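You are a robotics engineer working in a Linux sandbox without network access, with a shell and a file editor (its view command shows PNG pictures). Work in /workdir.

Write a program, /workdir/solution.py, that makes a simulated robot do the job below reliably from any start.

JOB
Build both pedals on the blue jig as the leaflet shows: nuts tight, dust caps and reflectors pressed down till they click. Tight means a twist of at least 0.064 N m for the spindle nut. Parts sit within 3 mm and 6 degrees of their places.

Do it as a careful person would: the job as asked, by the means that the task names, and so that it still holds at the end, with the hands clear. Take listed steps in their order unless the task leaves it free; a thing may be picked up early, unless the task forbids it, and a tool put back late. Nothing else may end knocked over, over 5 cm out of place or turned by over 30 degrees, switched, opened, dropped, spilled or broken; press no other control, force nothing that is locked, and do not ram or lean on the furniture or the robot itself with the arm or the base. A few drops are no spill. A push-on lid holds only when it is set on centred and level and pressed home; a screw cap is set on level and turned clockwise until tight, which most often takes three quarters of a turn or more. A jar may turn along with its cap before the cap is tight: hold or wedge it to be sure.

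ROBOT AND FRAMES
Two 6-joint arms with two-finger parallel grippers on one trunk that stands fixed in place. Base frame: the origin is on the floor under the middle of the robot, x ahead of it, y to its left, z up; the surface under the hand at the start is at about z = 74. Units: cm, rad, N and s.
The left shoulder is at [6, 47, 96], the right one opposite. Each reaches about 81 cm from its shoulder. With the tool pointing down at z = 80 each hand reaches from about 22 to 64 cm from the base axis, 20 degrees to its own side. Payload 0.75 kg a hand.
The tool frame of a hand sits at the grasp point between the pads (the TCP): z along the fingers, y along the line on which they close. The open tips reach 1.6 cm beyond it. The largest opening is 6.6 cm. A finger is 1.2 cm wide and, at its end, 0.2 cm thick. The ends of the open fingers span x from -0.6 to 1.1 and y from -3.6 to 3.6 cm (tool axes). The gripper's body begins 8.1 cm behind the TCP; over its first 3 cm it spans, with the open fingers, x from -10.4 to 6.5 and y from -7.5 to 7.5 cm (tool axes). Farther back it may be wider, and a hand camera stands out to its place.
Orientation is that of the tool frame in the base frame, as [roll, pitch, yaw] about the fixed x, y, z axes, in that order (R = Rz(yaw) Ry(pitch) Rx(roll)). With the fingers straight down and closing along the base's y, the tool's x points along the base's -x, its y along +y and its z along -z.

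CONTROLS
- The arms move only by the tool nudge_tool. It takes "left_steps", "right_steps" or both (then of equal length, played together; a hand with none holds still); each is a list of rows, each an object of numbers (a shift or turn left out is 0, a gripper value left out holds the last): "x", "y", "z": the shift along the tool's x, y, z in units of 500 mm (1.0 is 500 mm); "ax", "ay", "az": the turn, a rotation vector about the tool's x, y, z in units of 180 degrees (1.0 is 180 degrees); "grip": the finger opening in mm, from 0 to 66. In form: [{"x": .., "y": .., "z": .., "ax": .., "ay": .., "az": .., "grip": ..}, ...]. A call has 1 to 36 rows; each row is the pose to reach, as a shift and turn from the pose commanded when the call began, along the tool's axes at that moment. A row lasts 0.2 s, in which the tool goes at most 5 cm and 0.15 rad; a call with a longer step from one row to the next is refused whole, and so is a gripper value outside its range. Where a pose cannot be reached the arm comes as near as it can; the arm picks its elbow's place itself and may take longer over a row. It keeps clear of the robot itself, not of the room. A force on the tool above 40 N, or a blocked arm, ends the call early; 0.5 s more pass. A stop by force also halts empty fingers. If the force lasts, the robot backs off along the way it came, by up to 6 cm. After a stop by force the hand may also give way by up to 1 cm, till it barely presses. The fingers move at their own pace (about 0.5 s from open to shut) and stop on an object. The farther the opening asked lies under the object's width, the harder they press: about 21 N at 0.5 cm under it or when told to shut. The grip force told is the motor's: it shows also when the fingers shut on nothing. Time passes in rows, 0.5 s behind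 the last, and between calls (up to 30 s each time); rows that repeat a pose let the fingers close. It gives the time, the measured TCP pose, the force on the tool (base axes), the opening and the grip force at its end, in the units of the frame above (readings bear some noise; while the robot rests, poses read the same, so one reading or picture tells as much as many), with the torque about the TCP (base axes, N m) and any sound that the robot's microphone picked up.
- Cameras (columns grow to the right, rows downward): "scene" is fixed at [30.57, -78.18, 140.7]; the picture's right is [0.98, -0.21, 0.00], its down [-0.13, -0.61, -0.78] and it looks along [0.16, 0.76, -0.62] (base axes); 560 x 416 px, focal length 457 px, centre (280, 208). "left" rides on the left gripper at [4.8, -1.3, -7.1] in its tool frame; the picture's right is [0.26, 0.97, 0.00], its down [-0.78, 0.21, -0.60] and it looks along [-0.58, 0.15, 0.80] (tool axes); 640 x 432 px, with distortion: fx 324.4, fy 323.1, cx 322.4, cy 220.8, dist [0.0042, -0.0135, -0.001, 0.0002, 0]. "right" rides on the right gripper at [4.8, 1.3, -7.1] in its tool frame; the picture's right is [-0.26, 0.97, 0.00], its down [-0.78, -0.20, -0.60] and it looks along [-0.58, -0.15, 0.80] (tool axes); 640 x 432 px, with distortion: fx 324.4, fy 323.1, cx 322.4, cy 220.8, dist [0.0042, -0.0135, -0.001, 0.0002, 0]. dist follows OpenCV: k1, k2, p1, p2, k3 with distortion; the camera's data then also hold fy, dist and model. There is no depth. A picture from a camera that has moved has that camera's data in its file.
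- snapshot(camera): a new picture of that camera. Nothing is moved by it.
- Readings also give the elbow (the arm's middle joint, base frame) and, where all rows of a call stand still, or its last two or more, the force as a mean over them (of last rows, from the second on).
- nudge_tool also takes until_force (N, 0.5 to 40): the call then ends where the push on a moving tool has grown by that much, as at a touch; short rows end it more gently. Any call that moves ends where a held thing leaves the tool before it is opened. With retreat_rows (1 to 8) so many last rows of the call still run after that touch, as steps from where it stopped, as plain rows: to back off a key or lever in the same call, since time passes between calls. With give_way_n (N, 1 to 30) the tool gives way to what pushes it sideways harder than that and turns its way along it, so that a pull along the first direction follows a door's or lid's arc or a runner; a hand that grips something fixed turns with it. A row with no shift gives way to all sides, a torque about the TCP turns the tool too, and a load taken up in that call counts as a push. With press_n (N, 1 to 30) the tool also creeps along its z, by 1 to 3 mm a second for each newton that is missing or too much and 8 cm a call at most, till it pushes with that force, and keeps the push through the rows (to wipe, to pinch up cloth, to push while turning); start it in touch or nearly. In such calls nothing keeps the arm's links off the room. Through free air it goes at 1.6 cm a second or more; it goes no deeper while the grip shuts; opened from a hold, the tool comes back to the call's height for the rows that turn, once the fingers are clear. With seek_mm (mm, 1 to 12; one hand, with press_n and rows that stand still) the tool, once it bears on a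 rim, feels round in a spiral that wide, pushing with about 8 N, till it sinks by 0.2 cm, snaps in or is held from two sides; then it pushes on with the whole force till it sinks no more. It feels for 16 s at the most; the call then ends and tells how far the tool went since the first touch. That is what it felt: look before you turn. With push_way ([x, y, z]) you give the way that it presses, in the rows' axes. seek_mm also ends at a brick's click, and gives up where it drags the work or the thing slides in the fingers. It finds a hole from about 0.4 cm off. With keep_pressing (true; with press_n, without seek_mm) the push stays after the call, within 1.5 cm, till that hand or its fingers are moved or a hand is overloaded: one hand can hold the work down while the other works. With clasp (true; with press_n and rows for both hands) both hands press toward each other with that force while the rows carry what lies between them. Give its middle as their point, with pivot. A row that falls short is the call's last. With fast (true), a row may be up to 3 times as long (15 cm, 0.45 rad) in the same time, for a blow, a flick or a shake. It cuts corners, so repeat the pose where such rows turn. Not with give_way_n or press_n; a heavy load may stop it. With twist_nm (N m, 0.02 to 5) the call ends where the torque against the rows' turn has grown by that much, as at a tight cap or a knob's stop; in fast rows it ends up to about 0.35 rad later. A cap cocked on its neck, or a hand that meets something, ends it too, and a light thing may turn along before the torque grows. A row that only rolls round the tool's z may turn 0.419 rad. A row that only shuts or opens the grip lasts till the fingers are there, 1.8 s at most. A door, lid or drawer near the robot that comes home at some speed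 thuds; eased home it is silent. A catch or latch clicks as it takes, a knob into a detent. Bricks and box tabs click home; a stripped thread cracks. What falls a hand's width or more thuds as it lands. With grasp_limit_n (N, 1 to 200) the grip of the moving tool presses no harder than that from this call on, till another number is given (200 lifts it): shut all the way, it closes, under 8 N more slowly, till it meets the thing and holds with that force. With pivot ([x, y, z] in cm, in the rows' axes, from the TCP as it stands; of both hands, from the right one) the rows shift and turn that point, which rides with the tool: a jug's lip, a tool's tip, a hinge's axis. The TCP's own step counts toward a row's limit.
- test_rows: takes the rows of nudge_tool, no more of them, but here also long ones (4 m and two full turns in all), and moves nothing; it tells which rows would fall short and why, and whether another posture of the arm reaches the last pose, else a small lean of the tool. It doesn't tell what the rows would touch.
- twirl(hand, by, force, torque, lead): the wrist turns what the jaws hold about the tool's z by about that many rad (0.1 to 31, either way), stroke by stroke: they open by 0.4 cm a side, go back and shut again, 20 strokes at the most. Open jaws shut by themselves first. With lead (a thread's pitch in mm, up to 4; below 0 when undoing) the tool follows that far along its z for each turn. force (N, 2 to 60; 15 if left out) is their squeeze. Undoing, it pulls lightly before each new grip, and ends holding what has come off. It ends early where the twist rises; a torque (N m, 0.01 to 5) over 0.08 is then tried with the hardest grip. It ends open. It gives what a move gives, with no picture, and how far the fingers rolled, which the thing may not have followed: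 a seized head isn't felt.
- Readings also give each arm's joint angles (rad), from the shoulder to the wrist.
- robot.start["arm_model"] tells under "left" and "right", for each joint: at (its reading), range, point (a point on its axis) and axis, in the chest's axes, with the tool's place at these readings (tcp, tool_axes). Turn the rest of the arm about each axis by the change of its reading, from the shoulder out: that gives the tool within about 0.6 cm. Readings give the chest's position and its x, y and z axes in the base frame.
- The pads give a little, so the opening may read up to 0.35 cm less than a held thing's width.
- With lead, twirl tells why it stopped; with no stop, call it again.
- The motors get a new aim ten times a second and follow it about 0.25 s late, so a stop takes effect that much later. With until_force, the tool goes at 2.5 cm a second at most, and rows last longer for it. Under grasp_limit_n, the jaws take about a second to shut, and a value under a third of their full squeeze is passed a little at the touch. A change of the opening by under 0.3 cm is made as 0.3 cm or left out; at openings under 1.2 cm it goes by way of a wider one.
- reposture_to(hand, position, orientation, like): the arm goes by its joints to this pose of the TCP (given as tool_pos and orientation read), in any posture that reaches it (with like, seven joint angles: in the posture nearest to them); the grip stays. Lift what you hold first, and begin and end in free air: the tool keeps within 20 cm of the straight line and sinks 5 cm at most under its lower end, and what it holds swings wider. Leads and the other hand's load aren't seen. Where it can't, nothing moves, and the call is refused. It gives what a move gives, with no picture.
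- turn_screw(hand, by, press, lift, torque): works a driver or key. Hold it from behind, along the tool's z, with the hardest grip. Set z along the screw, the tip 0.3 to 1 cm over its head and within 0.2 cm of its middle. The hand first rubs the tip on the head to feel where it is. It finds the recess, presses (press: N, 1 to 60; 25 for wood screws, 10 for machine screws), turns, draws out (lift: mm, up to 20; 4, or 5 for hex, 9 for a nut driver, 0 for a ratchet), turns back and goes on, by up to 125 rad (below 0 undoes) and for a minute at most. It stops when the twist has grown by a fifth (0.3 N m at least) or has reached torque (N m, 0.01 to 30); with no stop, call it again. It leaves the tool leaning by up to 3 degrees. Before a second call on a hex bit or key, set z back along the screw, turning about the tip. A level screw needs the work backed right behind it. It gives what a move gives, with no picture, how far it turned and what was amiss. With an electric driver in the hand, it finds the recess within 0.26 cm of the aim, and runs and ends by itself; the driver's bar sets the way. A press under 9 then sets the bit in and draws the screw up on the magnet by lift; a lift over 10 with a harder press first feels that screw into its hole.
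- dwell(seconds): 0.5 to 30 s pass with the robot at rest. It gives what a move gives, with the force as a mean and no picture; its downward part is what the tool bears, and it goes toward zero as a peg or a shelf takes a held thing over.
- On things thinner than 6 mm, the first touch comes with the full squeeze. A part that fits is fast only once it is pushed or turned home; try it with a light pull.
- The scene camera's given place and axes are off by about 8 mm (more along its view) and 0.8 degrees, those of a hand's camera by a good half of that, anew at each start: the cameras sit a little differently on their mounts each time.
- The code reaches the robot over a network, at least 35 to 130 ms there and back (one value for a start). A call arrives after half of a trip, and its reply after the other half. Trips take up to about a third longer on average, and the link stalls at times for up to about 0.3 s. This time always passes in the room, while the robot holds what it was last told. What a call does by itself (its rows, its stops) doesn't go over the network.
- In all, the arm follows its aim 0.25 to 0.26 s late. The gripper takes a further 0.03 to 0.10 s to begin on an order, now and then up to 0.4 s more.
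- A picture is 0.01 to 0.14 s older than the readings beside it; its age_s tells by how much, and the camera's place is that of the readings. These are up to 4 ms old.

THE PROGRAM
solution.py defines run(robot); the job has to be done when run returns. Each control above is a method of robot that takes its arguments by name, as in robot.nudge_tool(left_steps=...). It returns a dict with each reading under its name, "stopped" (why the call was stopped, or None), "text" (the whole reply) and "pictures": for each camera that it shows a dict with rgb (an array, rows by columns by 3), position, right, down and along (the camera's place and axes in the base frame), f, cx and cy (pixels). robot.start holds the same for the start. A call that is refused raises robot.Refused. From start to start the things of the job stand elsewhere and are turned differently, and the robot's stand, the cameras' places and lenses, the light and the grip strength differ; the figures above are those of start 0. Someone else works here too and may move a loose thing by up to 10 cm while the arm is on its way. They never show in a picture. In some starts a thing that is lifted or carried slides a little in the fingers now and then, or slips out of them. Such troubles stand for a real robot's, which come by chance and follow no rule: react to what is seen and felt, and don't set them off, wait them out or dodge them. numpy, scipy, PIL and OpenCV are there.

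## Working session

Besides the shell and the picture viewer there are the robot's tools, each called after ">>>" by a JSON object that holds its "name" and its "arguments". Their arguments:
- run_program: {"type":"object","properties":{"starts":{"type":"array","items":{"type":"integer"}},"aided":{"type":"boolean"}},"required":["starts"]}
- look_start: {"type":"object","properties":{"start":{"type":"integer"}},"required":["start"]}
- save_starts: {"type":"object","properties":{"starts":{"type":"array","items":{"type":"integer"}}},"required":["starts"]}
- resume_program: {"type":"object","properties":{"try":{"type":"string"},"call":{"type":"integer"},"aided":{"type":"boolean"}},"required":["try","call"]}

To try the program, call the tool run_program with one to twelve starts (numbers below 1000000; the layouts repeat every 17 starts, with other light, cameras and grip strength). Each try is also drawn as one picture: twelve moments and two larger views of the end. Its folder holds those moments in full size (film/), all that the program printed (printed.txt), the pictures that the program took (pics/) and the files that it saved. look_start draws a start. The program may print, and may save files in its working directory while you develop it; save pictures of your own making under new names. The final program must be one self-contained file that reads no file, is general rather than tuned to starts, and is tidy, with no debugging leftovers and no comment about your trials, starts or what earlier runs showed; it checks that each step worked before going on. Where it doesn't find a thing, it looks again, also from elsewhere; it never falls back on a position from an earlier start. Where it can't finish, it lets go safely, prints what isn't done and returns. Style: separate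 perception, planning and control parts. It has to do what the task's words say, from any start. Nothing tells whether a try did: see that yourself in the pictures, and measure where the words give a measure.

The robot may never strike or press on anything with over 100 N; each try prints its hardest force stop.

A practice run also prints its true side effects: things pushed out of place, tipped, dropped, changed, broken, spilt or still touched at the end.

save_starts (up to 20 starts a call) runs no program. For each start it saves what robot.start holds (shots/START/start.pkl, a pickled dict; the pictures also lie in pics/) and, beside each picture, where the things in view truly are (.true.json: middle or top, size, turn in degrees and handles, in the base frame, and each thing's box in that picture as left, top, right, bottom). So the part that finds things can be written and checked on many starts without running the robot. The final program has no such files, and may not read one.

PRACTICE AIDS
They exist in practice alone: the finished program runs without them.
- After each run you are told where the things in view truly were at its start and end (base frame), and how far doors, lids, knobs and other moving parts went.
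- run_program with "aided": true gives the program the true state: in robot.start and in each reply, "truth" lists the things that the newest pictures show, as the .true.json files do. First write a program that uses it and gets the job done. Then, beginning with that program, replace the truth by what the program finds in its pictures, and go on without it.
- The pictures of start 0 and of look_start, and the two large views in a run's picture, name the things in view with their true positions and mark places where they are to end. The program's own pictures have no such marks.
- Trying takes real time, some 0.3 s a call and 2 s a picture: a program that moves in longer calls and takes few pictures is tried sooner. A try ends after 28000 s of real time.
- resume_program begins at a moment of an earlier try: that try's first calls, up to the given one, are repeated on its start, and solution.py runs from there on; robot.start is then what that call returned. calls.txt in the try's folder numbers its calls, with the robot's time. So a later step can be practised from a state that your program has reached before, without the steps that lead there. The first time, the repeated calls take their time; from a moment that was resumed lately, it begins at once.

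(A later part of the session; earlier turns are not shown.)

>>> {"name": "run_program", "arguments": {"starts": [112,113,114,115,116,117,118,119]}}

```text
start 112: the program ran to its end; ended at 870 s after 306 calls; force stops 0; side effects: none; picture: runs/046_start112/film.png
truly, at the start (base frame, cm): pedal spindle middle [54.5, 17.4, 81.7], turned -88.0 degrees; dust seal middle [39.3, 16.9, 76.4], turned -88.0 degrees; inner bearing middle [39.1, 22.7, 76.5], turned -88.0 degrees; pedal body middle [49.5, 12.4, 76.8], turned -176.0 degrees; outer bearing middle [38.9, 28.5, 76.5], turned -88.0 degrees; spindle washer middle [38.7, 34.3, 76.4], turned -88.0 degrees; pedal spindle middle [62.7, -25.7, 81.7], turned -77.0 degrees; dust seal middle [47.9, -29.0, 76.4], turned -77.0 degrees; inner bearing middle [49.1, -34.7, 76.5], turned -77.0 degrees; pedal body middle [67.6, -41.7, 79.8], turned -131.0 degrees; outer bearing middle [50.4, -40.3, 76.5], turned -77.0 degrees; spindle nut middle [46.5, 17.1, 76.6], turned -88.0 degrees; dust cap middle [69.6, 30.8, 75.0], turned -156.0 degrees; pedal reflector middle [46.0, 28.9, 78.5], turned -88.0 degrees; pedal reflector middle [45.8, 34.7, 78.5], turned -88.0 degrees; spindle nut middle [54.9, -27.5, 76.6], turned -77.0 degrees
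truly, at the end (base frame, cm): pedal spindle middle [54.0, 2.8, 81.5], turned 90.0 degrees; dust seal middle [39.3, 16.9, 76.4], turned -88.0 degrees; inner bearing middle [39.1, 22.7, 76.5], turned -88.0 degrees; pedal body middle [49.5, 12.1, 76.8], turned -177.0 degrees; pedal spindle middle [62.7, -25.7, 81.7], turned -77.0 degrees; dust seal middle [47.9, -29.0, 76.4], turned -77.0 degrees; inner bearing middle [49.1, -34.7, 76.5], turned -77.0 degrees; pedal body middle [67.6, -41.7, 79.8], turned -131.0 degrees; spindle nut middle [46.5, 17.1, 76.6], turned -88.0 degrees; dust cap middle [69.6, 30.8, 75.0], turned -156.0 degrees; pedal reflector middle [46.0, 28.9, 78.5], turned -88.0 degrees; pedal reflector middle [45.8, 34.7, 78.5], turned -88.0 degrees; dust cap middle [38.2, -34.4, 75.0], turned -97.0 degrees; pedal reflector middle [57.4, -39.0, 78.5], turned -77.0 degrees; pedal reflector middle [58.7, -44.6, 78.5], turned -77.0 degrees; pedal parts board middle [46.9, 25.9, 76.2], turned -88.0 degrees
Not done: the right pedal's spindle.

start 113: the program ran to its end; ended at 799 s after 337 calls; force stops 1, the hardest at 42 N; side effects: none; picture: runs/046_start113/film.png
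truly, at the start (base frame, cm): pedal spindle middle [67.7, 23.3, 81.7], turned -86.0 degrees; dust seal middle [52.5, 22.2, 76.4], turned -86.0 degrees; inner bearing middle [52.1, 28.0, 76.5], turned -86.0 degrees; pedal body middle [40.2, 18.9, 78.4], turned 113.0 degrees; outer bearing middle [51.6, 33.7, 76.5], turned -86.0 degrees; spindle washer middle [51.2, 39.5, 76.4], turned -86.0 degrees; pedal spindle middle [60.4, -14.6, 81.7], turned -95.0 degrees; dust seal middle [45.3, -13.3, 76.4], turned -95.0 degrees; inner bearing middle [44.8, -19.1, 76.5], turned -95.0 degrees; pedal body middle [37.9, -25.2, 78.4], turned 59.0 degrees; outer bearing middle [44.3, -24.9, 76.5], turned -95.0 degrees; spindle washer middle [43.8, -30.6, 76.4], turned -95.0 degrees; spindle nut middle [59.7, 22.7, 76.6], turned -86.0 degrees; dust cap middle [57.2, 48.7, 75.0], turned 86.0 degrees; pedal reflector middle [58.8, 34.5, 78.5], turned -86.0 degrees; pedal reflector middle [58.3, 40.3, 78.5], turned -86.0 degrees
truly, at the end (base frame, cm): pedal spindle middle [54.0, 12.8, 81.5], turned -88.0 degrees; dust seal middle [52.5, 22.2, 76.4], turned -86.0 degrees; inner bearing middle [52.1, 28.0, 76.5], turned -86.0 degrees; pedal body middle [40.2, 18.9, 78.4], turned 113.0 degrees; outer bearing middle [51.6, 33.7, 76.5], turned -86.0 degrees; spindle washer middle [51.2, 39.5, 76.4], turned -86.0 degrees; pedal spindle middle [54.0, -0.8, 81.5], turned -91.0 degrees; dust seal middle [45.3, -13.3, 76.4], turned -95.0 degrees; inner bearing middle [44.8, -19.1, 76.5], turned -95.0 degrees; pedal body middle [37.9, -25.2, 78.4], turned 59.0 degrees; outer bearing middle [44.3, -24.9, 76.5], turned -95.0 degrees; spindle washer middle [43.8, -30.6, 76.4], turned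 -95.0 degrees; spindle nut middle [59.7, 22.7, 76.6], turned -86.0 degrees; dust cap middle [57.2, 48.7, 75.0], turned 86.0 degrees; pedal reflector middle [58.8, 34.5, 78.5], turned -86.0 degrees; pedal reflector middle [58.3, 40.3, 78.5], turned -86.0 degrees
Both pedals are built.

start 114: the program ran to its end; ended at 473 s after 239 calls; force stops 0; side effects: none; picture: runs/046_start114/film.png
truly, at the start (base frame, cm): pedal spindle middle [66.4, 22.0, 81.7], turned -94.0 degrees; dust seal middle [51.3, 23.1, 76.4], turned -94.0 degrees; inner bearing middle [51.6, 28.9, 76.5], turned -94.0 degrees; pedal body middle [66.9, 9.4, 78.4], turned 59.0 degrees; outer bearing middle [52.0, 34.7, 76.5], turned -94.0 degrees; pedal spindle middle [60.9, -20.8, 81.7], turned -103.0 degrees; dust seal middle [46.0, -17.4, 76.4], turned -103.0 degrees; inner bearing middle [44.8, -23.1, 76.5], turned -103.0 degrees; pedal body middle [43.5, -41.8, 78.4], turned 11.0 degrees; outer bearing middle [43.5, -28.7, 76.5], turned -103.0 degrees; spindle washer middle [42.2, -34.4, 76.4], turned -103.0 degrees; spindle nut middle [58.4, 22.6, 76.6], turned -94.0 degrees; dust cap middle [48.5, 13.1, 75.0], turned 47.0 degrees; pedal reflector middle [59.2, 34.4, 78.5], turned -94.0 degrees; pedal reflector middle [59.6, 40.2, 78.5], turned -94.0 degrees; spindle nut middle [53.1, -19.0, 76.6], turned -103.0 degrees
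truly, at the end (base frame, cm): pedal spindle middle [55.5, 8.1, 83.5], turned -90.0 degrees; dust seal middle [51.3, 23.1, 76.4], turned -94.0 degrees; inner bearing middle [51.6, 28.9, 76.5], turned -94.0 degrees; pedal spindle middle [54.0, -5.8, 81.5], turned -88.0 degrees; dust seal middle [46.0, -17.4, 76.4], turned -103.0 degrees; inner bearing middle [44.7, -23.1, 76.5], turned -103.0 degrees; pedal body middle [43.5, -41.8, 78.4], turned 11.0 degrees; outer bearing middle [43.4, -28.7, 76.5], turned -103.0 degrees; spindle washer middle [42.2, -34.4, 76.4], turned -103.0 degrees; dust cap middle [48.5, 13.1, 75.0], turned 47.0 degrees; pedal reflector middle [59.2, 34.4, 78.5], turned -94.0 degrees; pedal reflector middle [59.6, 40.2, 78.5], turned -94.0 degrees; pedal reflector middle [50.4, -30.5, 78.5], turned -103.0 degrees; pedal reflector middle [49.2, -36.2, 78.5], turned -103.0 degrees; pedal parts board middle [51.9, -27.7, 76.2], turned -103.0 degrees
Both pedals are built.

start 115: the program ran to its end; ended at 806 s after 478 calls; force stops 0; side effects: none; picture: runs/046_start115/film.png
truly, at the start (base frame, cm): pedal spindle middle [65.7, 22.0, 81.7], turned -91.0 degrees; dust seal middle [50.5, 22.2, 76.4], turned -91.0 degrees; inner bearing middle [50.5, 28.0, 76.5], turned -91.0 degrees; pedal body middle [63.4, 10.0, 78.4], turned 125.0 degrees; outer bearing middle [50.6, 33.8, 76.5], turned -91.0 degrees; pedal spindle middle [64.9, -19.4, 81.7], turned -88.0 degrees; dust seal middle [49.7, -19.8, 76.4], turned -88.0 degrees; inner bearing middle [49.9, -25.6, 76.5], turned -88.0 degrees; pedal body middle [69.0, -3.7, 78.4], turned 126.0 degrees; outer bearing middle [50.0, -31.4, 76.5], turned -88.0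 degrees; spindle washer middle [50.2, -37.2, 76.4], turned -88.0 degrees; spindle nut middle [57.7, 22.1, 76.6], turned -91.0 degrees; dust cap middle [45.0, 7.7, 75.0], turned 85.0 degrees; pedal reflector middle [57.8, 33.9, 78.5], turned -91.0 degrees; pedal reflector middle [57.9, 39.7, 78.5], turned -91.0 degrees; spindle nut middle [56.9, -19.6, 76.6], turned -88.0 degrees
truly, at the end (base frame, cm): pedal spindle middle [48.1, 52.2, 80.3], turned -81.0 degrees; dust seal middle [50.5, 22.2, 76.4], turned -91.0 degrees; inner bearing middle [50.6, 28.0, 76.5], turned -91.0 degrees; pedal body middle [63.4, 10.0, 78.4], turned 125.0 degrees; outer bearing middle [50.6, 33.8, 76.5], turned -91.0 degrees; spindle washer middle [50.7, 39.6, 76.4], turned -91.0 degrees; pedal spindle middle [64.9, -19.4, 81.7], turned -88.0 degrees; dust seal middle [49.7, -19.8, 76.4], turned -88.0 degrees; inner bearing middle [49.9, -25.6, 76.5], turned -88.0 degrees; pedal body middle [69.0, -3.7, 78.4], turned 126.0 degrees; outer bearing middle [50.0, -31.4, 76.5], turned -88.0 degrees; spindle washer middle [50.2, -37.2, 76.4], turned -88.0 degrees; spindle nut middle [57.7, 22.1, 76.6], turned -91.0 degrees; dust cap middle [45.0, 7.7, 75.0], turned 85.0 degrees; pedal reflector middle [57.8, 33.9, 78.5], turned -91.0 degrees; pedal reflector middle [57.9, 39.7, 78.5], turned -91.0 degrees
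Not done: the left pedal's spindle, the right pedal's spindle.

start 116: the program ran to its end; ended at 456 s after 224 calls; force stops 0; side effects: none; picture: runs/046_start116/film.png
truly, at the start (base frame, cm): pedal spindle middle [63.8, 10.3, 81.7], turned -100.0 degrees; dust seal middle [48.8, 12.8, 76.4], turned -100.0 degrees; inner bearing middle [49.8, 18.5, 76.5], turned -100.0 degrees; pedal body middle [37.6, 21.6, 78.4], turned -54.0 degrees; outer bearing middle [50.8, 24.2, 76.5], turned -100.0 degrees; spindle washer middle [51.7, 29.9, 76.4], turned -100.0 degrees; pedal spindle middle [52.9, -21.2, 81.7], turned -91.0 degrees; dust seal middle [37.7, -20.8, 76.4], turned -91.0 degrees; inner bearing middle [37.6, -26.6, 76.5], turned -91.0 degrees; pedal body middle [60.6, -6.0, 78.4], turned -142.0 degrees; outer bearing middle [37.4, -32.4, 76.5], turned -91.0 degrees; spindle washer middle [37.3, -38.2, 76.4], turned -91.0 degrees; spindle nut middle [55.9, 11.6, 76.6], turned -100.0 degrees; dust cap middle [38.9, 4.3, 75.0], turned -10.0 degrees; pedal reflector middle [57.9, 23.2, 78.5], turned -100.0 degrees; pedal reflector middle [58.9, 28.9, 78.5], turned -100.0 degrees
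truly, at the end (base frame, cm): pedal spindle middle [54.0, 2.8, 81.5], turned 91.0 degrees; dust seal middle [48.8, 12.8, 76.4], turned -100.0 degrees; inner bearing middle [49.8, 18.5, 76.5], turned -100.0 degrees; pedal body middle [37.6, 21.6, 78.4], turned -54.0 degrees; outer bearing middle [50.8, 24.2, 76.5], turned -100.0 degrees; spindle washer middle [51.7, 29.9, 76.4], turned -100.0 degrees; pedal spindle middle [54.0, -10.8, 81.5], turned -89.0 degrees; dust seal middle [37.7, -20.8, 76.4], turned -91.0 degrees; inner bearing middle [37.6, -26.6, 76.5], turned -91.0 degrees; pedal body middle [60.6, -6.0, 78.4], turned -142.0 degrees; outer bearing middle [37.4, -32.4, 76.5], turned -91.0 degrees; spindle washer middle [37.3, -38.2, 76.4], turned -91.0 degrees; spindle nut middle [55.9, 11.6, 76.6], turned -100.0 degrees; dust cap middle [38.9, 4.3, 75.0], turned -10.0 degrees; pedal reflector middle [57.9, 23.2, 78.5], turned -100.0 degrees; pedal reflector middle [58.9, 28.9, 78.5], turned -100.0 degrees
Both pedals are built.

start 117: the program ran to its end; ended at 742 s after 243 calls; force stops 0; side effects: none; picture: runs/046_start117/film.png
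truly, at the start (base frame, cm): pedal spindle middle [68.1, 27.0, 81.7], turned -65.0 degrees; dust seal middle [54.4, 20.5, 76.4], turned -65.0 degrees; inner bearing middle [51.9, 25.8, 76.5], turned -65.0 degrees; pedal body middle [38.2, 32.7, 75.1], turned 116.0 degrees; outer bearing middle [49.4, 31.0, 76.5], turned -65.0 degrees; spindle washer middle [46.9, 36.3, 76.4], turned -65.0 degrees; pedal spindle middle [57.8, -22.1, 81.7], turned -91.0 degrees; dust seal middle [42.6, -21.9, 76.4], turned -91.0 degrees; inner bearing middle [42.5, -27.7, 76.5], turned -91.0 degrees; pedal body middle [69.8, -28.4, 78.4], turned 91.0 degrees; outer bearing middle [42.4, -33.5, 76.5], turned -91.0 degrees; spindle washer middle [42.3, -39.3, 76.4], turned -91.0 degrees; spindle nut middle [60.9, 23.6, 76.6], turned -65.0 degrees; dust cap middle [63.4, 30.0, 76.4], turned -9.0 degrees; pedal reflector middle [55.8, 34.3, 78.5], turned -65.0 degrees; pedal reflector middle [53.3, 39.5, 78.5], turned -65.0 degrees
truly, at the end (base frame, cm): pedal spindle middle [55.8, 16.2, 74.8], turned -101.0 degrees; dust seal middle [54.4, 20.6, 76.4], turned -65.0 degrees; inner bearing middle [51.9, 25.8, 76.5], turned -65.0 degrees; pedal body middle [38.2, 32.7, 75.1], turned 116.0 degrees; outer bearing middle [49.4, 31.0, 76.5], turned -65.0 degrees; spindle washer middle [46.9, 36.3, 76.4], turned -65.0 degrees; pedal spindle middle [54.0, -5.8, 81.5], turned -93.0 degrees; dust seal middle [42.5, -21.9, 76.4], turned -91.0 degrees; inner bearing middle [42.4, -27.7, 76.5], turned -91.0 degrees; pedal body middle [69.8, -28.4, 78.4], turned 91.0 degrees; outer bearing middle [42.3, -33.5, 76.5], turned -91.0 degrees; spindle washer middle [42.3, -39.3, 76.4], turned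 -91.0 degrees; dust cap middle [63.4, 30.0, 76.4], turned -8.0 degrees; pedal reflector middle [55.8, 34.3, 78.5], turned -65.0 degrees; pedal reflector middle [53.4, 39.5, 78.5], turned -65.0 degrees; spindle nut middle [49.7, -22.0, 76.6], turned -91.0 degrees
Not done: the left pedal's spindle.

start 118: the program ran to its end; ended at 275 s after 138 calls; force stops 0; side effects: none; picture: runs/046_start118/film.png
truly, at the start (base frame, cm): pedal spindle middle [51.4, 19.2, 81.7], turned -107.0 degrees; dust seal middle [36.8, 23.5, 76.4], turned -107.0 degrees; inner bearing middle [38.4, 29.0, 76.5], turned -107.0 degrees; pedal body middle [37.0, 48.6, 78.4], turned -151.0 degrees; outer bearing middle [40.1, 34.6, 76.5], turned -107.0 degrees; pedal spindle middle [62.1, -14.7, 81.7], turned -85.0 degrees; dust seal middle [47.0, -16.1, 76.4], turned -85.0 degrees; inner bearing middle [47.5, -21.9, 76.5], turned -85.0 degrees; pedal body middle [63.5, -39.7, 78.4], turned 35.0 degrees; outer bearing middle [48.0, -27.6, 76.5], turned -85.0 degrees; spindle washer middle [48.6, -33.4, 76.4], turned -85.0 degrees; spindle nut middle [43.7, 21.4, 76.6], turned -107.0 degrees; dust cap middle [59.6, 44.4, 75.0], turned 101.0 degrees; pedal reflector middle [47.0, 32.7, 78.5], turned -107.0 degrees; pedal reflector middle [48.7, 38.3, 78.5], turned -107.0 degrees; spindle nut middle [54.2, -15.4, 76.6], turned -85.0 degrees
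truly, at the end (base frame, cm): pedal spindle middle [54.0, 7.8, 81.5], turned 90.0 degrees; pedal body middle [37.0, 48.6, 78.4], turned -151.0 degrees; pedal spindle middle [54.6, -4.9, 82.3], turned -69.0 degrees; dust seal middle [47.0, -16.1, 76.4], turned -85.0 degrees; inner bearing middle [47.5, -21.9, 76.5], turned -85.0 degrees; pedal body middle [63.5, -39.7, 78.4], turned 35.0 degrees; outer bearing middle [48.0, -27.7, 76.5], turned -85.0 degrees; spindle washer middle [48.6, -33.4, 76.4], turned -85.0 degrees; dust cap middle [59.6, 44.4, 75.0], turned 101.0 degrees; pedal reflector middle [48.7, 38.3, 78.5], turned -106.0 degrees; spindle nut middle [54.2, -15.5, 76.6], turned -85.0 degrees; dust cap middle [47.2, 9.2, 75.0], turned 168.0 degrees; pedal reflector middle [55.2, -27.2, 78.5], turned -85.0 degrees; pedal parts board middle [47.0, 29.6, 76.2], turned -106.0 degrees
Both pedals are built.

start 119: the program ran to its end; ended at 853 s after 263 calls; force stops 2, the hardest at 40 N; side effects: none; picture: runs/046_start119/film.png
truly, at the start (base frame, cm): pedal spindle middle [50.8, 17.9, 81.7], turned -96.0 degrees; dust seal middle [35.7, 19.4, 76.4], turned -96.0 degrees; inner bearing middle [36.3, 25.2, 76.5], turned -96.0 degrees; pedal body middle [55.4, 38.2, 79.8], turned -166.0 degrees; outer bearing middle [36.8, 30.9, 76.5], turned -96.0 degrees; spindle washer middle [37.4, 36.7, 76.4], turned -96.0 degrees; pedal spindle middle [64.0, -16.2, 81.7], turned -88.0 degrees; dust seal middle [48.8, -16.8, 76.4], turned -88.0 degrees; inner bearing middle [49.0, -22.6, 76.5], turned -88.0 degrees; pedal body middle [43.6, -5.1, 78.4], turned 62.0 degrees; outer bearing middle [49.2, -28.4, 76.5], turned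 -88.0 degrees; spindle washer middle [49.4, -34.2, 76.4], turned -88.0 degrees; spindle nut middle [42.9, 18.7, 76.6], turned -96.0 degrees; dust cap middle [45.2, 44.1, 75.0], turned 4.0 degrees; pedal reflector middle [44.0, 30.4, 78.5], turned -96.0 degrees; pedal reflector middle [44.6, 36.2, 78.5], turned -96.0 degrees
truly, at the end (base frame, cm): pedal spindle middle [32.9, 27.5, 74.8], turned -176.0 degrees; dust seal middle [36.5, 19.4, 76.4], turned -95.0 degrees; inner bearing middle [37.0, 25.1, 76.5], turned -95.0 degrees; pedal body middle [55.9, 38.4, 79.8], turned -166.0 degrees; pedal spindle middle [46.4, -11.9, 74.8], turned 90.0 degrees; dust seal middle [48.8, -16.8, 76.4], turned -88.0 degrees; inner bearing middle [49.0, -22.6, 76.5], turned -88.0 degrees; pedal body middle [45.2, -10.5, 76.2], turned 31.0 degrees; outer bearing middle [49.2, -28.4, 76.5], turned -88.0 degrees; spindle washer middle [49.4, -34.2, 76.4], turned -88.0 degrees; dust cap middle [45.2, 44.1, 75.0], turned 4.0 degrees; pedal reflector middle [44.7, 30.5, 78.5], turned -95.0 degrees; pedal reflector middle [45.1, 36.3, 78.5], turned -95.0 degrees; spindle nut middle [56.0, -16.6, 76.6], turned -88.0 degrees; dust cap middle [54.4, -41.9, 75.0], turned -5.0 degrees; pedal reflector middle [56.4, -28.3, 78.5], turned -88.0 degrees
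Not done: the left pedal's spindle, the right pedal's spindle.
```

```bash
cd /workdir; cat > dev/ms.sh <<'EOF'
#!/bin/sh
# ms.sh RUN_startK [n] : condensed story
grep -E "MISHAP|STOP|DROP|FIND|leads|flats|spot|plan|END|Traceback|PICK|INSERT|SET_DOWN|heard" runs/$1/log.txt | grep -v "^#27 spot\|neither hand" | sed 's/pt \[//; s/ skew//; s/ way//; s/array(//g; s/\[(.*//; s/  */ /g; s/spindle/sp/' | awk '/ plan /{p=$0; next} /PICK|INSERT|SET_DOWN/{print p " " $2; next} {print}' | cut -c1-150 | head -${2:-40}
EOF
chmod +x dev/ms.sh; for s in 112 113 114 115; do echo == $s; dev/ms.sh 046_start$s 42; done
```

```text
== 112
#30 plan 3.6 left final 0. 0. 4.2] 0 0 az -78 lean 42 at [54.8 17.6 80.2] -> az -80 lean 42 at [54.3 2.9 80.4] PICK
#49 DROP sp held [54.4 2.4 90.7] tilt 0 yaw -0 8 13
#49 MISHAP the sp has left the fingers
#53 FIND sp lost [54.4 2.4 90.7] tilt 0 yaw -0
#62 leads [[48.1, 8.3, 74.6])]
#72 spot False sp lost [48.1 8.3 74.6] tilt 91 yaw -88 
#98 leads [[47.2, 4.3, 75.8]), [52. , 13.4, 76.7]), [ 70.5, -39.1, 80. ])]
#105 spot False sp lost [47.2 4.3 75.8] tilt 109 yaw -28 
#113 spot False sp lost [52. 13.4 76.7] tilt 69 yaw 164 
#121 spot False sp lost [ 70.5 -39.1 80. ] tilt 10 yaw 56 
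#121 MISHAP the sp was not found
#126 FIND sp lost [54.4 2.4 82.3] tilt 0 yaw 0
#135 leads [[48.2, 8.1, 74.5])]
#144 spot False sp lost [48.2 8.1 74.5] tilt 97 yaw -79 
#171 leads [[49.3, 11.2, 75.2]), [53.7, 4. , 78.7])]
#181 spot False sp lost [49.3 11.2 75.2] tilt 84 yaw 112 
#189 spot False sp lost [53.7 4. 78.7] tilt 59 yaw 163 
#189 MISHAP the sp was not found
#193 FIND sp lost [54.4 2.4 82.3] tilt 0 yaw 0
#201 leads [[48.6, 8.1, 74.8])]
#209 spot False sp lost [48.6 8.1 74.8] tilt 94 yaw -2 
#235 leads [[49.1, 4.4, 76.4]), [47.7, 13.4, 80.1])]
#244 flats [16, 12, 12]
#244 spot True sp free [49.2 4.3 76.5] tilt 111 yaw 13 
#246 flats [-4]
#246 spot True sp free [49.4 4.4 76.5] tilt 111 yaw 23 
#246 plan 8.6 left final 0. 0. 4.2] 0 0 az 11 lean -51 at [50.3 4.3 77.7] -> az -0 lean 60 at [53.4 2.9 80.7] PICK
#272 flats [6, -2, -2]
#272 plan 6.8 left final 0. 0. 4.2] 0 0 az 12 lean -59 at [ 47.8 4. 102.6] -> az 0 lean 61 at [53.4 2.8 80.7] INSERT
#305 END t=864 cpu=303
== 113
#30 plan 1.0 left final 0. 0. 4.2] 0 0 az 5 lean 35 at [67.7 23.4 80.2] -> az -0 lean 35 at [54.1 12.8 80.5] PICK
#46 DROP sp held [58.7 15. 86.9] tilt 1 yaw 2 4 10
#46 MISHAP the sp has left the fingers
#46 FIND sp lost [58.7 15. 86.9] tilt 1 yaw 2
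#54 leads [[64.3, 18.1, 80.3]), [74.4, 20.2, 80.3]), [53.8, 17.6, 79.9])]
#61 flats [54, -40, 16]
#61 spot True sp free [64.3 18.1 80.3] tilt 0 yaw -176 
#63 flats [-80]
#63 spot True sp free [64.2 18.1 80.3] tilt 0 yaw 103 
#63 plan 1.0 left final 0. 0. 4.2] 0 0 az -58 lean 35 at [64.2 18.1 78.8] -> az 20 lean 35 at [54.1 12.8 80.5] PICK
#82 flats [-52, -68, 2]
#82 plan 0.3 left final 0. 0. 4.2] 0 0 az -11 lean -27 at [ 57.3 14.9 103.9] -> az -69 lean 35 at [54.1 12.8 80.5] INSERT
#139 plan 1.1 right final 0. 0. 4.2] 0 0 az 55 lean 35 at [ 60.4 -14.7 80.2] -> az 60 lean 35 at [54.1 -0.8 80.5] PICK
#158 DROP sp held [55.1 -2. 86.6] tilt 0 yaw -1 4 9
#158 MISHAP the sp has left the fingers
#164 FIND sp lost [55.1 -2. 86.6] tilt 0 yaw -1
#173 leads [[51.5, -4.9, 74.5]), [40.2, 23.4, 75.5]), [ 41.1, -19.5, 81.7])]
#182 flats [-58, 40, 38]
#182 spot True sp free [51.8 -5. 74.5] tilt 91 yaw -105 
#184 flats [72]
#184 spot True sp free [52.3 -5.2 74.5] tilt 91 yaw -121 
#184 plan 13.1 right final 0. 0. 4.2] 0 0 az -3 lean -37 at [53.8 -6.1 74.5] -> az 80 lean 55 at [54. -0.6 80.3] PICK
#190 STOP stopped in row 4 (right hand): the force on the tool passed its limit at 42 N (the readings are from after the stop); the commanded pose is 
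#191 MISHAP the right arm was stopped
#196 flats [2]
#196 spot True sp free [51.9 -4.7 74.7] tilt 90 yaw 57 
#196 plan 33.3 right REST 0. 0. 4.2] 0 0 az 58 lean 0 at [49.7 -3.7 75.9] -> az 121 lean 4 at [ 46. -49.2 76.1] PICK
#199 MISHAP the sp is no longer there
#200 FIND sp lost [51.9 -4.7 74.7] tilt 90 yaw 57
#209 leads [[51. , -4.4, 74.7]), [40.8, 22.5, 75.4]), [44.6, 13.4, 79.8])]
#218 flats [42, 42, 42]
#218 spot True sp free [51.9 -4.9 74.8] tilt 90 yaw -120 
#220 flats [74]
#220 spot True sp free [52.1 -4.9 74.7] tilt 91 yaw -121 
#220 plan 18.6 left final 0. 0. 7.5] 0 0 az -30 lean -46 at [50.1 -3.7 75.3] -> az -80 lean 45 at [53.8 -0.1 84.2] PICK
#243 flats [0, 0, 0]
#243 plan 24.1 left REST 0. 0. 7.5] 0 0 az -72 lean -59 at [ 54.5 5.9 102.8] -> az -2 lean 32 at [33.5 0.1 83.2] SET_DOWN
#254 flats [-90]
#254 spot True sp free [34.2 -0. 80.3] tilt 0 yaw 84 
#257 flats [52]
#257 spot True sp free [34. -0.1 80.3] tilt 0 yaw -56 
#257 plan 0.9 right final 0. 0. 4.2] 0 0 az -6 lean 35 at [34. -0.1 78.8] -> az 50 lean 35 at [53.9 -0.8 80.5] PICK
== 114
#30 plan 0.9 left final 0. 0. 4.2] 0 0 az -14 lean 35 at [66.3 21.8 80.2] -> az -10 lean 35 at [53.8 7.5 80.5] PICK
#50 DROP sp held [54. 7. 85.7] tilt 0 yaw -0 7 10
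#50 MISHAP the sp has left the fingers
#57 plan 0.8 right final 0. 0. 4.2] 0 0 az 57 lean 35 at [ 60.6 -21.2 80.2] -> az 70 lean 35 at [53.8 -6.1 80.5] PICK
#76 DROP sp held [53.9 -6. 85.3] tilt 0 yaw -0 7 9
#76 MISHAP the sp has left the fingers
#80 FIND sp lost [53.9 -6. 85.3] tilt 0 yaw -0
#89 leads [[ 68.7, -12.4, 74.7]), [54.7, 13.9, 80.3]), [53.7, 24.9, 76.8])]
#97 flats [34, 32, 30]
#97 spot True sp free [ 68.7 -12.8 74.7] tilt 92 yaw 152 
#99 flats [0]
#99 spot True sp free [ 68.6 -12.8 74.6] tilt 92 yaw 152 
#99 plan 34.6 right REST 0. 0. 4.2] 0 0 az 30 lean -27 at [ 66.9 -15.2 75.6] -> az 109 lean -26 at [38. -9.1 75.8] PICK
#125 flats [50, 38, -2]
#125 plan 30.2 right REST 0. 0. 4.2] 0 0 az 72 lean -43 at [ 55.7 -8.6 104.1] -> az 101 lean -26 at [34.5 -2.7 76. ] SET_DOWN
#136 flats [-56]
#136 spot True sp free [34.5 0.5 74.8] tilt 94 yaw 9 
#139 flats [-36]
#139 spot True sp free [34.6 0.5 74.8] tilt 93 yaw 11 
#139 plan 18.1 left final 0. 0. 4.6] 25 0 az -110 lean 51 at [35.2 -0.4 75.9] -> az -57 lean -45 at [53.4 -5. 80.8] PICK
#160 flats [30, 30, 22]
#160 plan 27.0 left REST 0. 0. 4.6] 25 0 az -72 lean -59 at [ 54.2 0.5 102.9] -> az -119 lean -40 at [34.4 0.7 79.5] SET_DOWN
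#171 flats [20]
#171 spot True sp free [34.2 0.3 80.3] tilt 3 yaw -44 
#174 flats [-28]
#174 spot True sp free [34. 0.2 80.3] tilt 2 yaw -75 
#174 plan 0.7 right final 0. 0. 4.2] 0 0 az 118 lean 35 at [34. 0.1 78.8] -> az 10 lean 35 at [53.9 -6. 80.5] PICK
#195 flats [86, 14, 14]
#195 plan 0.9 right final 0. 0. 4.2] 0 0 az 72 lean -43 at [ 55.8 -8.5 103.8] -> az -7 lean 33 at [53.9 -5.9 80.5] INSERT
#238 END t=466 cpu=175
== 115
#30 plan 0.9 left final 0. 0. 4.2] 0 0 az -1 lean 35 at [65.4 21.9 80.2] -> az -0 lean 35 at [53.8 7.7 80.5] PICK
#49 heard thud
#50 DROP sp held [60.3 13.9 92. ] tilt 1 yaw -1 5 14
#50 MISHAP the sp has left the fingers
#50 FIND sp lost [60.3 13.9 92. ] tilt 1 yaw -1
#58 leads [[68.2, 11.5, 75.1]), [67.5, 0.4, 74.8])]
#65 flats [88, 80, 86]
#65 spot True sp free [67.7 12.5 74.9] tilt 98 yaw 30 
#68 flats [-2]
#68 spot True sp free [67.7 12.4 74.9] tilt 98 yaw 31 
#68 plan 41.4 left REST 0. 0. 4.2] 0 0 az -57 lean 37 at [66.6 14.7 76.3] -> az 68 lean 41 at [46.8 50.6 76. ] PICK
#91 flats [68, 64, 68]
#91 plan 26.8 left REST 0. 0. 4.2] 0 0 az -72 lean -43 at [ 55.8 10. 104.6] -> az -95 lean 40 at [34.3 2.6 76.1] SET_DOWN
#101 flats [26]
#101 spot True sp free [34.5 -0.3 74.6] tilt 95 yaw -1 
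#104 flats [-72]
#104 spot True sp free [34.7 -0.2 74.7] tilt 95 yaw 165 
#104 plan 5.4 right final 0. 0. 4.2] 0 0 az 88 lean -40 at [34.9 1.5 74.7] -> az 40 lean 55 at [54. 7.4 80.3] PICK
#126 flats [68, 68, 68]
#126 plan 19.5 right REST 0. 0. 4.2] 0 0 az 36 lean -51 at [ 51.9 3.1 103.5] -> az 120 lean 58 at [34.5 -0.9 78.5] SET_DOWN
#135 flats [34]
#135 spot True sp free [34. -0.1 80.3] tilt 0 yaw -169 
#138 flats [20]
#138 spot True sp free [33.9 -0.1 80.3] tilt 1 yaw -86 
#138 plan 0.7 left final 0. 0. 4.2] 0 0 az -105 lean 35 at [34. -0. 78.8] -> az -20 lean 35 at [53.9 7.5 80.5] PICK
#163 flats [70, 0, 84]
#163 plan 1.3 left final 0. 0. 4.2] 0 0 az -84 lean -59 at [ 55.9 13.7 102.7] -> az -94 lean 30 at [53.9 7.4 82.3] INSERT
#282 MISHAP the sp does not go in
#289 flats [0, 0, 0]
#289 plan 0.8 left final 0. 0. 4.2] 0 0 az -84 lean -59 at [ 55.7 13.9 103. ] -> az -90 lean 32 at [53.9 7.4 82.3] INSERT
#468 MISHAP the sp does not go in
#468 END t=784 cpu=214
#289 plan 0.8 left final 0. 0. 4.2] 0 0 az -84 lean -59 at [ 55.7 13.9 103. ] -> az -90 lean 32 at [53.9 7.4 82.3] SET_DOWN
#477 flats [-44]
#477 spot True sp free [48.1 51.8 80.3] tilt 0 yaw 8 
```

```bash
cd /workdir; for s in 116 117 118 119; do echo == $s; dev/ms.sh 046_start$s 36; done; sed -n '/#76 /,/#139 /p' runs/046_start113/log.txt | grep -E "track|feel" | cut -c1-120 | head -30;  sed -n '/#157 /,/#200 /p' runs/046_start115/log.txt | grep -E "track|feel|grip" | cut -c1-120 | head -24
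```

```text
== 116
#30 plan 1.7 left final 0. 0. 4.2] 0 0 az -20 lean 42 at [63.7 10.9 80.2] -> az -10 lean 42 at [53.9 3.2 80.4] PICK
#45 DROP sp held [53.9 2.9 85.4] tilt 1 yaw 0 6 8
#45 MISHAP the sp has left the fingers
#49 FIND sp lost [53.9 2.9 85.4] tilt 1 yaw 0
#58 leads [[51.7, 10.3, 76.8]), [64.1, -2.8, 75.4]), [57. , -7.2, 79.1])]
#68 flats [-38, -76, -42]
#68 spot True sp free [52. 9.3 76.8] tilt 103 yaw 14 
#70 flats [-40]
#70 spot True sp free [51.9 9.2 76.7] tilt 104 yaw 23 
#70 plan 9.4 left final 0. 0. 4.2] 0 0 az -79 lean -44 at [52.2 8.3 77.9] -> az -60 lean 60 at [53.4 4.2 80.7] PICK
#94 flats [-4, 4, -8]
#94 plan 6.5 left final 0. 0. 4.2] 0 0 az -60 lean -43 at [ 55. 6.1 104. ] -> az -66 lean 58 at [53.6 4. 80.7] INSERT
#144 plan 0.5 right final 0. 0. 4.2] 0 0 az 80 lean 35 at [ 52.9 -20.7 80.2] -> az 80 lean 35 at [ 54. -10.2 80.5] PICK
#159 DROP sp held [ 54. -10. 85.8] tilt 0 yaw 0 5 8
#159 MISHAP the sp has left the fingers
#163 FIND sp lost [ 54. -10. 85.8] tilt 0 yaw 0
#171 leads [[ 41.9, -12.5, 74.5]), [59.8, -7.9, 75.2]), [ 50.5, -13.1, 74.8])]
#179 flats [-66, 66, -66]
#179 spot True sp free [ 42. -12.3 74.7] tilt 95 yaw 118 
#182 flats [-30]
#182 spot True sp free [ 42. -12.3 74.8] tilt 94 yaw 120 
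#182 plan 4.2 right final 0. 0. 4.2] 0 0 az 27 lean -39 at [ 43.4 -11.5 74.8] -> az 100 lean 55 at [ 53.9 -10.1 80.3] PICK
#203 flats [30, 36, 46]
#203 plan 2.4 right final 0. 0. 4.2] 0 0 az 60 lean -35 at [ 56.4 -11.1 104. ] -> az 70 lean 55 at [ 53.7 -10.8 80.3] INSERT
#223 END t=452 cpu=189
== 117
#30 plan 1.0 left final 0. 0. 4.2] 0 0 az -35 lean 35 at [68.3 26.7 80.2] -> az -60 lean 35 at [54. 7.5 80.5] PICK
#51 DROP sp held [58.3 11.2 86.9] tilt 1 yaw 6 5 11
#51 MISHAP the sp has left the fingers
#51 FIND sp lost [58.3 11.2 86.9] tilt 1 yaw 6
#59 leads [[55.6, 15.6, 74.4]), [44. , 28.4, 74.9])]
#68 flats [-68, -62, -60]
#68 spot True sp free [55.9 15.9 74.7] tilt 94 yaw 111 
#68 MISHAP no grasp takes the sp to its place
#68 FIND sp lost [55.9 15.9 74.7] tilt 94 yaw 111
#77 leads [[55.8, 15.6, 74.3])]
#85 flats [-16, -60, -40]
#85 spot True sp free [55.9 15.9 74.4] tilt 93 yaw 111 
#85 MISHAP no grasp takes the sp to its place
#85 FIND sp lost [55.9 15.9 74.4] tilt 93 yaw 111
#93 leads [[55.8, 15.6, 74.3]), [35.5, 25.2, 74.8])]
#101 flats [-46, -24, -40]
#101 spot True sp free [55.7 16. 74.9] tilt 92 yaw 113 
#101 MISHAP no grasp takes the sp to its place
#101 FIND sp lost [55.7 16. 74.9] tilt 92 yaw 113
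#110 leads [[55.8, 15.6, 74.4]), [38.7, 31.7, 77. ])]
#117 flats [-50, -64, -22]
#117 spot True sp free [55.9 15.7 74.4] tilt 92 yaw 111 
#117 MISHAP no grasp takes the sp to its place
#117 FIND sp lost [55.9 15.7 74.4] tilt 92 yaw 111
#125 leads [[55.9, 15.8, 74.8])]
#131 flats [80, 78, -32]
#131 spot True sp free [55.7 15.9 74.8] tilt 93 yaw -67 
#131 MISHAP no grasp takes the sp to its place
#131 FIND sp lost [55.7 15.9 74.8] tilt 93 yaw -67
#139 leads [[55.7, 15.6, 74.5]), [ 67.1, -20.7, 76.5]), [38.3, 34.8, 74.5])]
#148 flats [78, 86, 86]
#148 spot True sp free [55.8 15.7 74.8] tilt 94 yaw -67 
#151 plan 0.7 right final 0. 0. 4.2] 0 0 az 69 lean 35 at [ 57.4 -22.7 80.2] -> az 70 lean 35 at [53.8 -6.3 80.5] PICK
#172 DROP sp held [ 55.5 -10.6 86.4] tilt 1 yaw -0 4 10
#172 MISHAP the sp has left the fingers
#172 FIND sp lost [ 55.5 -10.6 86.4] tilt 1 yaw -0
== 118
#30 plan 0.5 left final 0. 0. 4.2] 0 0 az -87 lean 35 at [51.4 19.1 80.2] -> az -70 lean 35 at [54. 7.7 80.5] PICK
#49 DROP sp held [54. 7.4 85.1] tilt 0 yaw -0 6 8
#49 MISHAP the sp has left the fingers
#53 FIND sp lost [54. 7.4 85.1] tilt 0 yaw -0
#61 leads [[53.6, 1.9, 78.1]), [44.2, 41.1, 76.4])]
#71 flats [-4, -8, -4]
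#71 spot True sp free [53.6 1.8 77.9] tilt 93 yaw -178 
#73 flats [20]
#73 spot True sp free [53.6 1.7 78. ] tilt 96 yaw 178 
#73 plan 12.5 right final 0. 0. 4.2] 0 0 az 91 lean -51 at [53.4 2.7 78.7] -> az 40 lean 45 at [53.4 7.2 80.9] PICK
#98 flats [0, 0, 0]
#98 plan 5.8 right final 0. 0. 4.2] 0 0 az 72 lean -59 at [ 54.3 0.9 102.7] -> az 40 lean 45 at [53.5 7.3 81.2] INSERT
#115 plan 0.9 right final 0. 0. 4.2] 0 0 az 15 lean 35 at [ 61.9 -15. 80.2] -> az 10 lean 35 at [53.8 -6. 80.5] PICK
#135 DROP sp held [54. -5.7 85.3] tilt 1 yaw -0 6 8
#135 MISHAP the sp has left the fingers
#137 END t=270 cpu=114
== 119
#30 plan 0.6 left final 0. 0. 4.2] 0 0 az -86 lean 35 at [50.3 18.2 80.2] -> az -80 lean 35 at [53.5 8. 80.5] PICK
#51 DROP sp held [53.5 7.9 86.5] tilt 0 yaw -1 4 8
#51 MISHAP the sp has left the fingers
#55 FIND sp lost [53.5 7.9 86.5] tilt 0 yaw -1
#63 leads [[42.6, -8.6, 74.8]), [32.6, 26.2, 76.1]), [52.7, 40.4, 76. ])]
#71 spot False sp lost [42.6 -8.6 74.8] tilt 88 yaw -41 
#78 flats [-84, -82, 78]
#78 spot True sp free [31.8 27.7 74.9] tilt 93 yaw -2 
#80 flats [-50]
#80 spot True sp free [31.8 27.6 74.6] tilt 89 yaw 176 
#80 MISHAP no grasp takes the sp to its place
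#80 FIND sp lost [31.8 27.6 74.6] tilt 89 yaw 176
#86 leads [[31.5, 27.6, 74.8]), [42.1, -5.1, 75.2]), [54.5, 37.6, 80.8])]
#92 flats [-54, -42, -26]
#92 spot True sp free [31.5 27.6 74.8] tilt 94 yaw 178 
#94 flats [-46]
#94 spot True sp free [31.4 27.6 74.8] tilt 93 yaw 176 
#94 plan 56.6 left REST 0. 0. 4.6] 45 0 az 64 lean -7 at [31.4 28.6 76. ] -> az -5 lean -7 at [38. 6.3 75.9] PICK
#104 STOP stopped in row 1 (left hand): the force on the tool passed its limit at 40 N (the readings are from after the stop); the commanded pose is n
#106 MISHAP the fingers missed the sp
#109 flats [-26]
#109 spot True sp free [32.2 27.5 74.9] tilt 93 yaw 178 
#109 plan 10.2 left final 0. 0. 7.5] 0 0 az 77 lean -33 at [32.1 25.4 75.6] -> az -100 lean 60 at [53.5 8.7 84. ] PICK
#116 STOP stopped in row 2 (left hand): the force on the tool passed its limit at 40 N (the readings are from after the stop); the commanded pose is n
#118 MISHAP the fingers missed the sp
#121 flats [-72]
#121 spot True sp free [31.9 28. 74.2] tilt 92 yaw 178 
#121 MISHAP no grasp takes the sp to its place
#121 FIND cap lost [44.5 44.2 75. ] tilt 0 yaw 154
#127 leads [[44.5, 44.1, 75. ])]
#133 spot True cap free [44.4 44.2 75. ] tilt 0 yaw -119 
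#133 FIND sp lost [31.9 28. 74.2] tilt 92 yaw 177
#140 leads [[32.3, 26.8, 75.4]), [32.9, 36.4, 74.8]), [55.9, 25.2, 74.8])]
#146 flats [-66, -44, -70]
#146 spot True sp free [32.3 27.5 75.4] tilt 89 yaw 180 
#148 flats [-64]
```

```bash
cd /workdir; python dev/vs.py 046_start113 4 0.7 76 78 80 82 114/119 121 123 125 189 191 193 195 115/157 159 161 163
```

```text
(no output)
```

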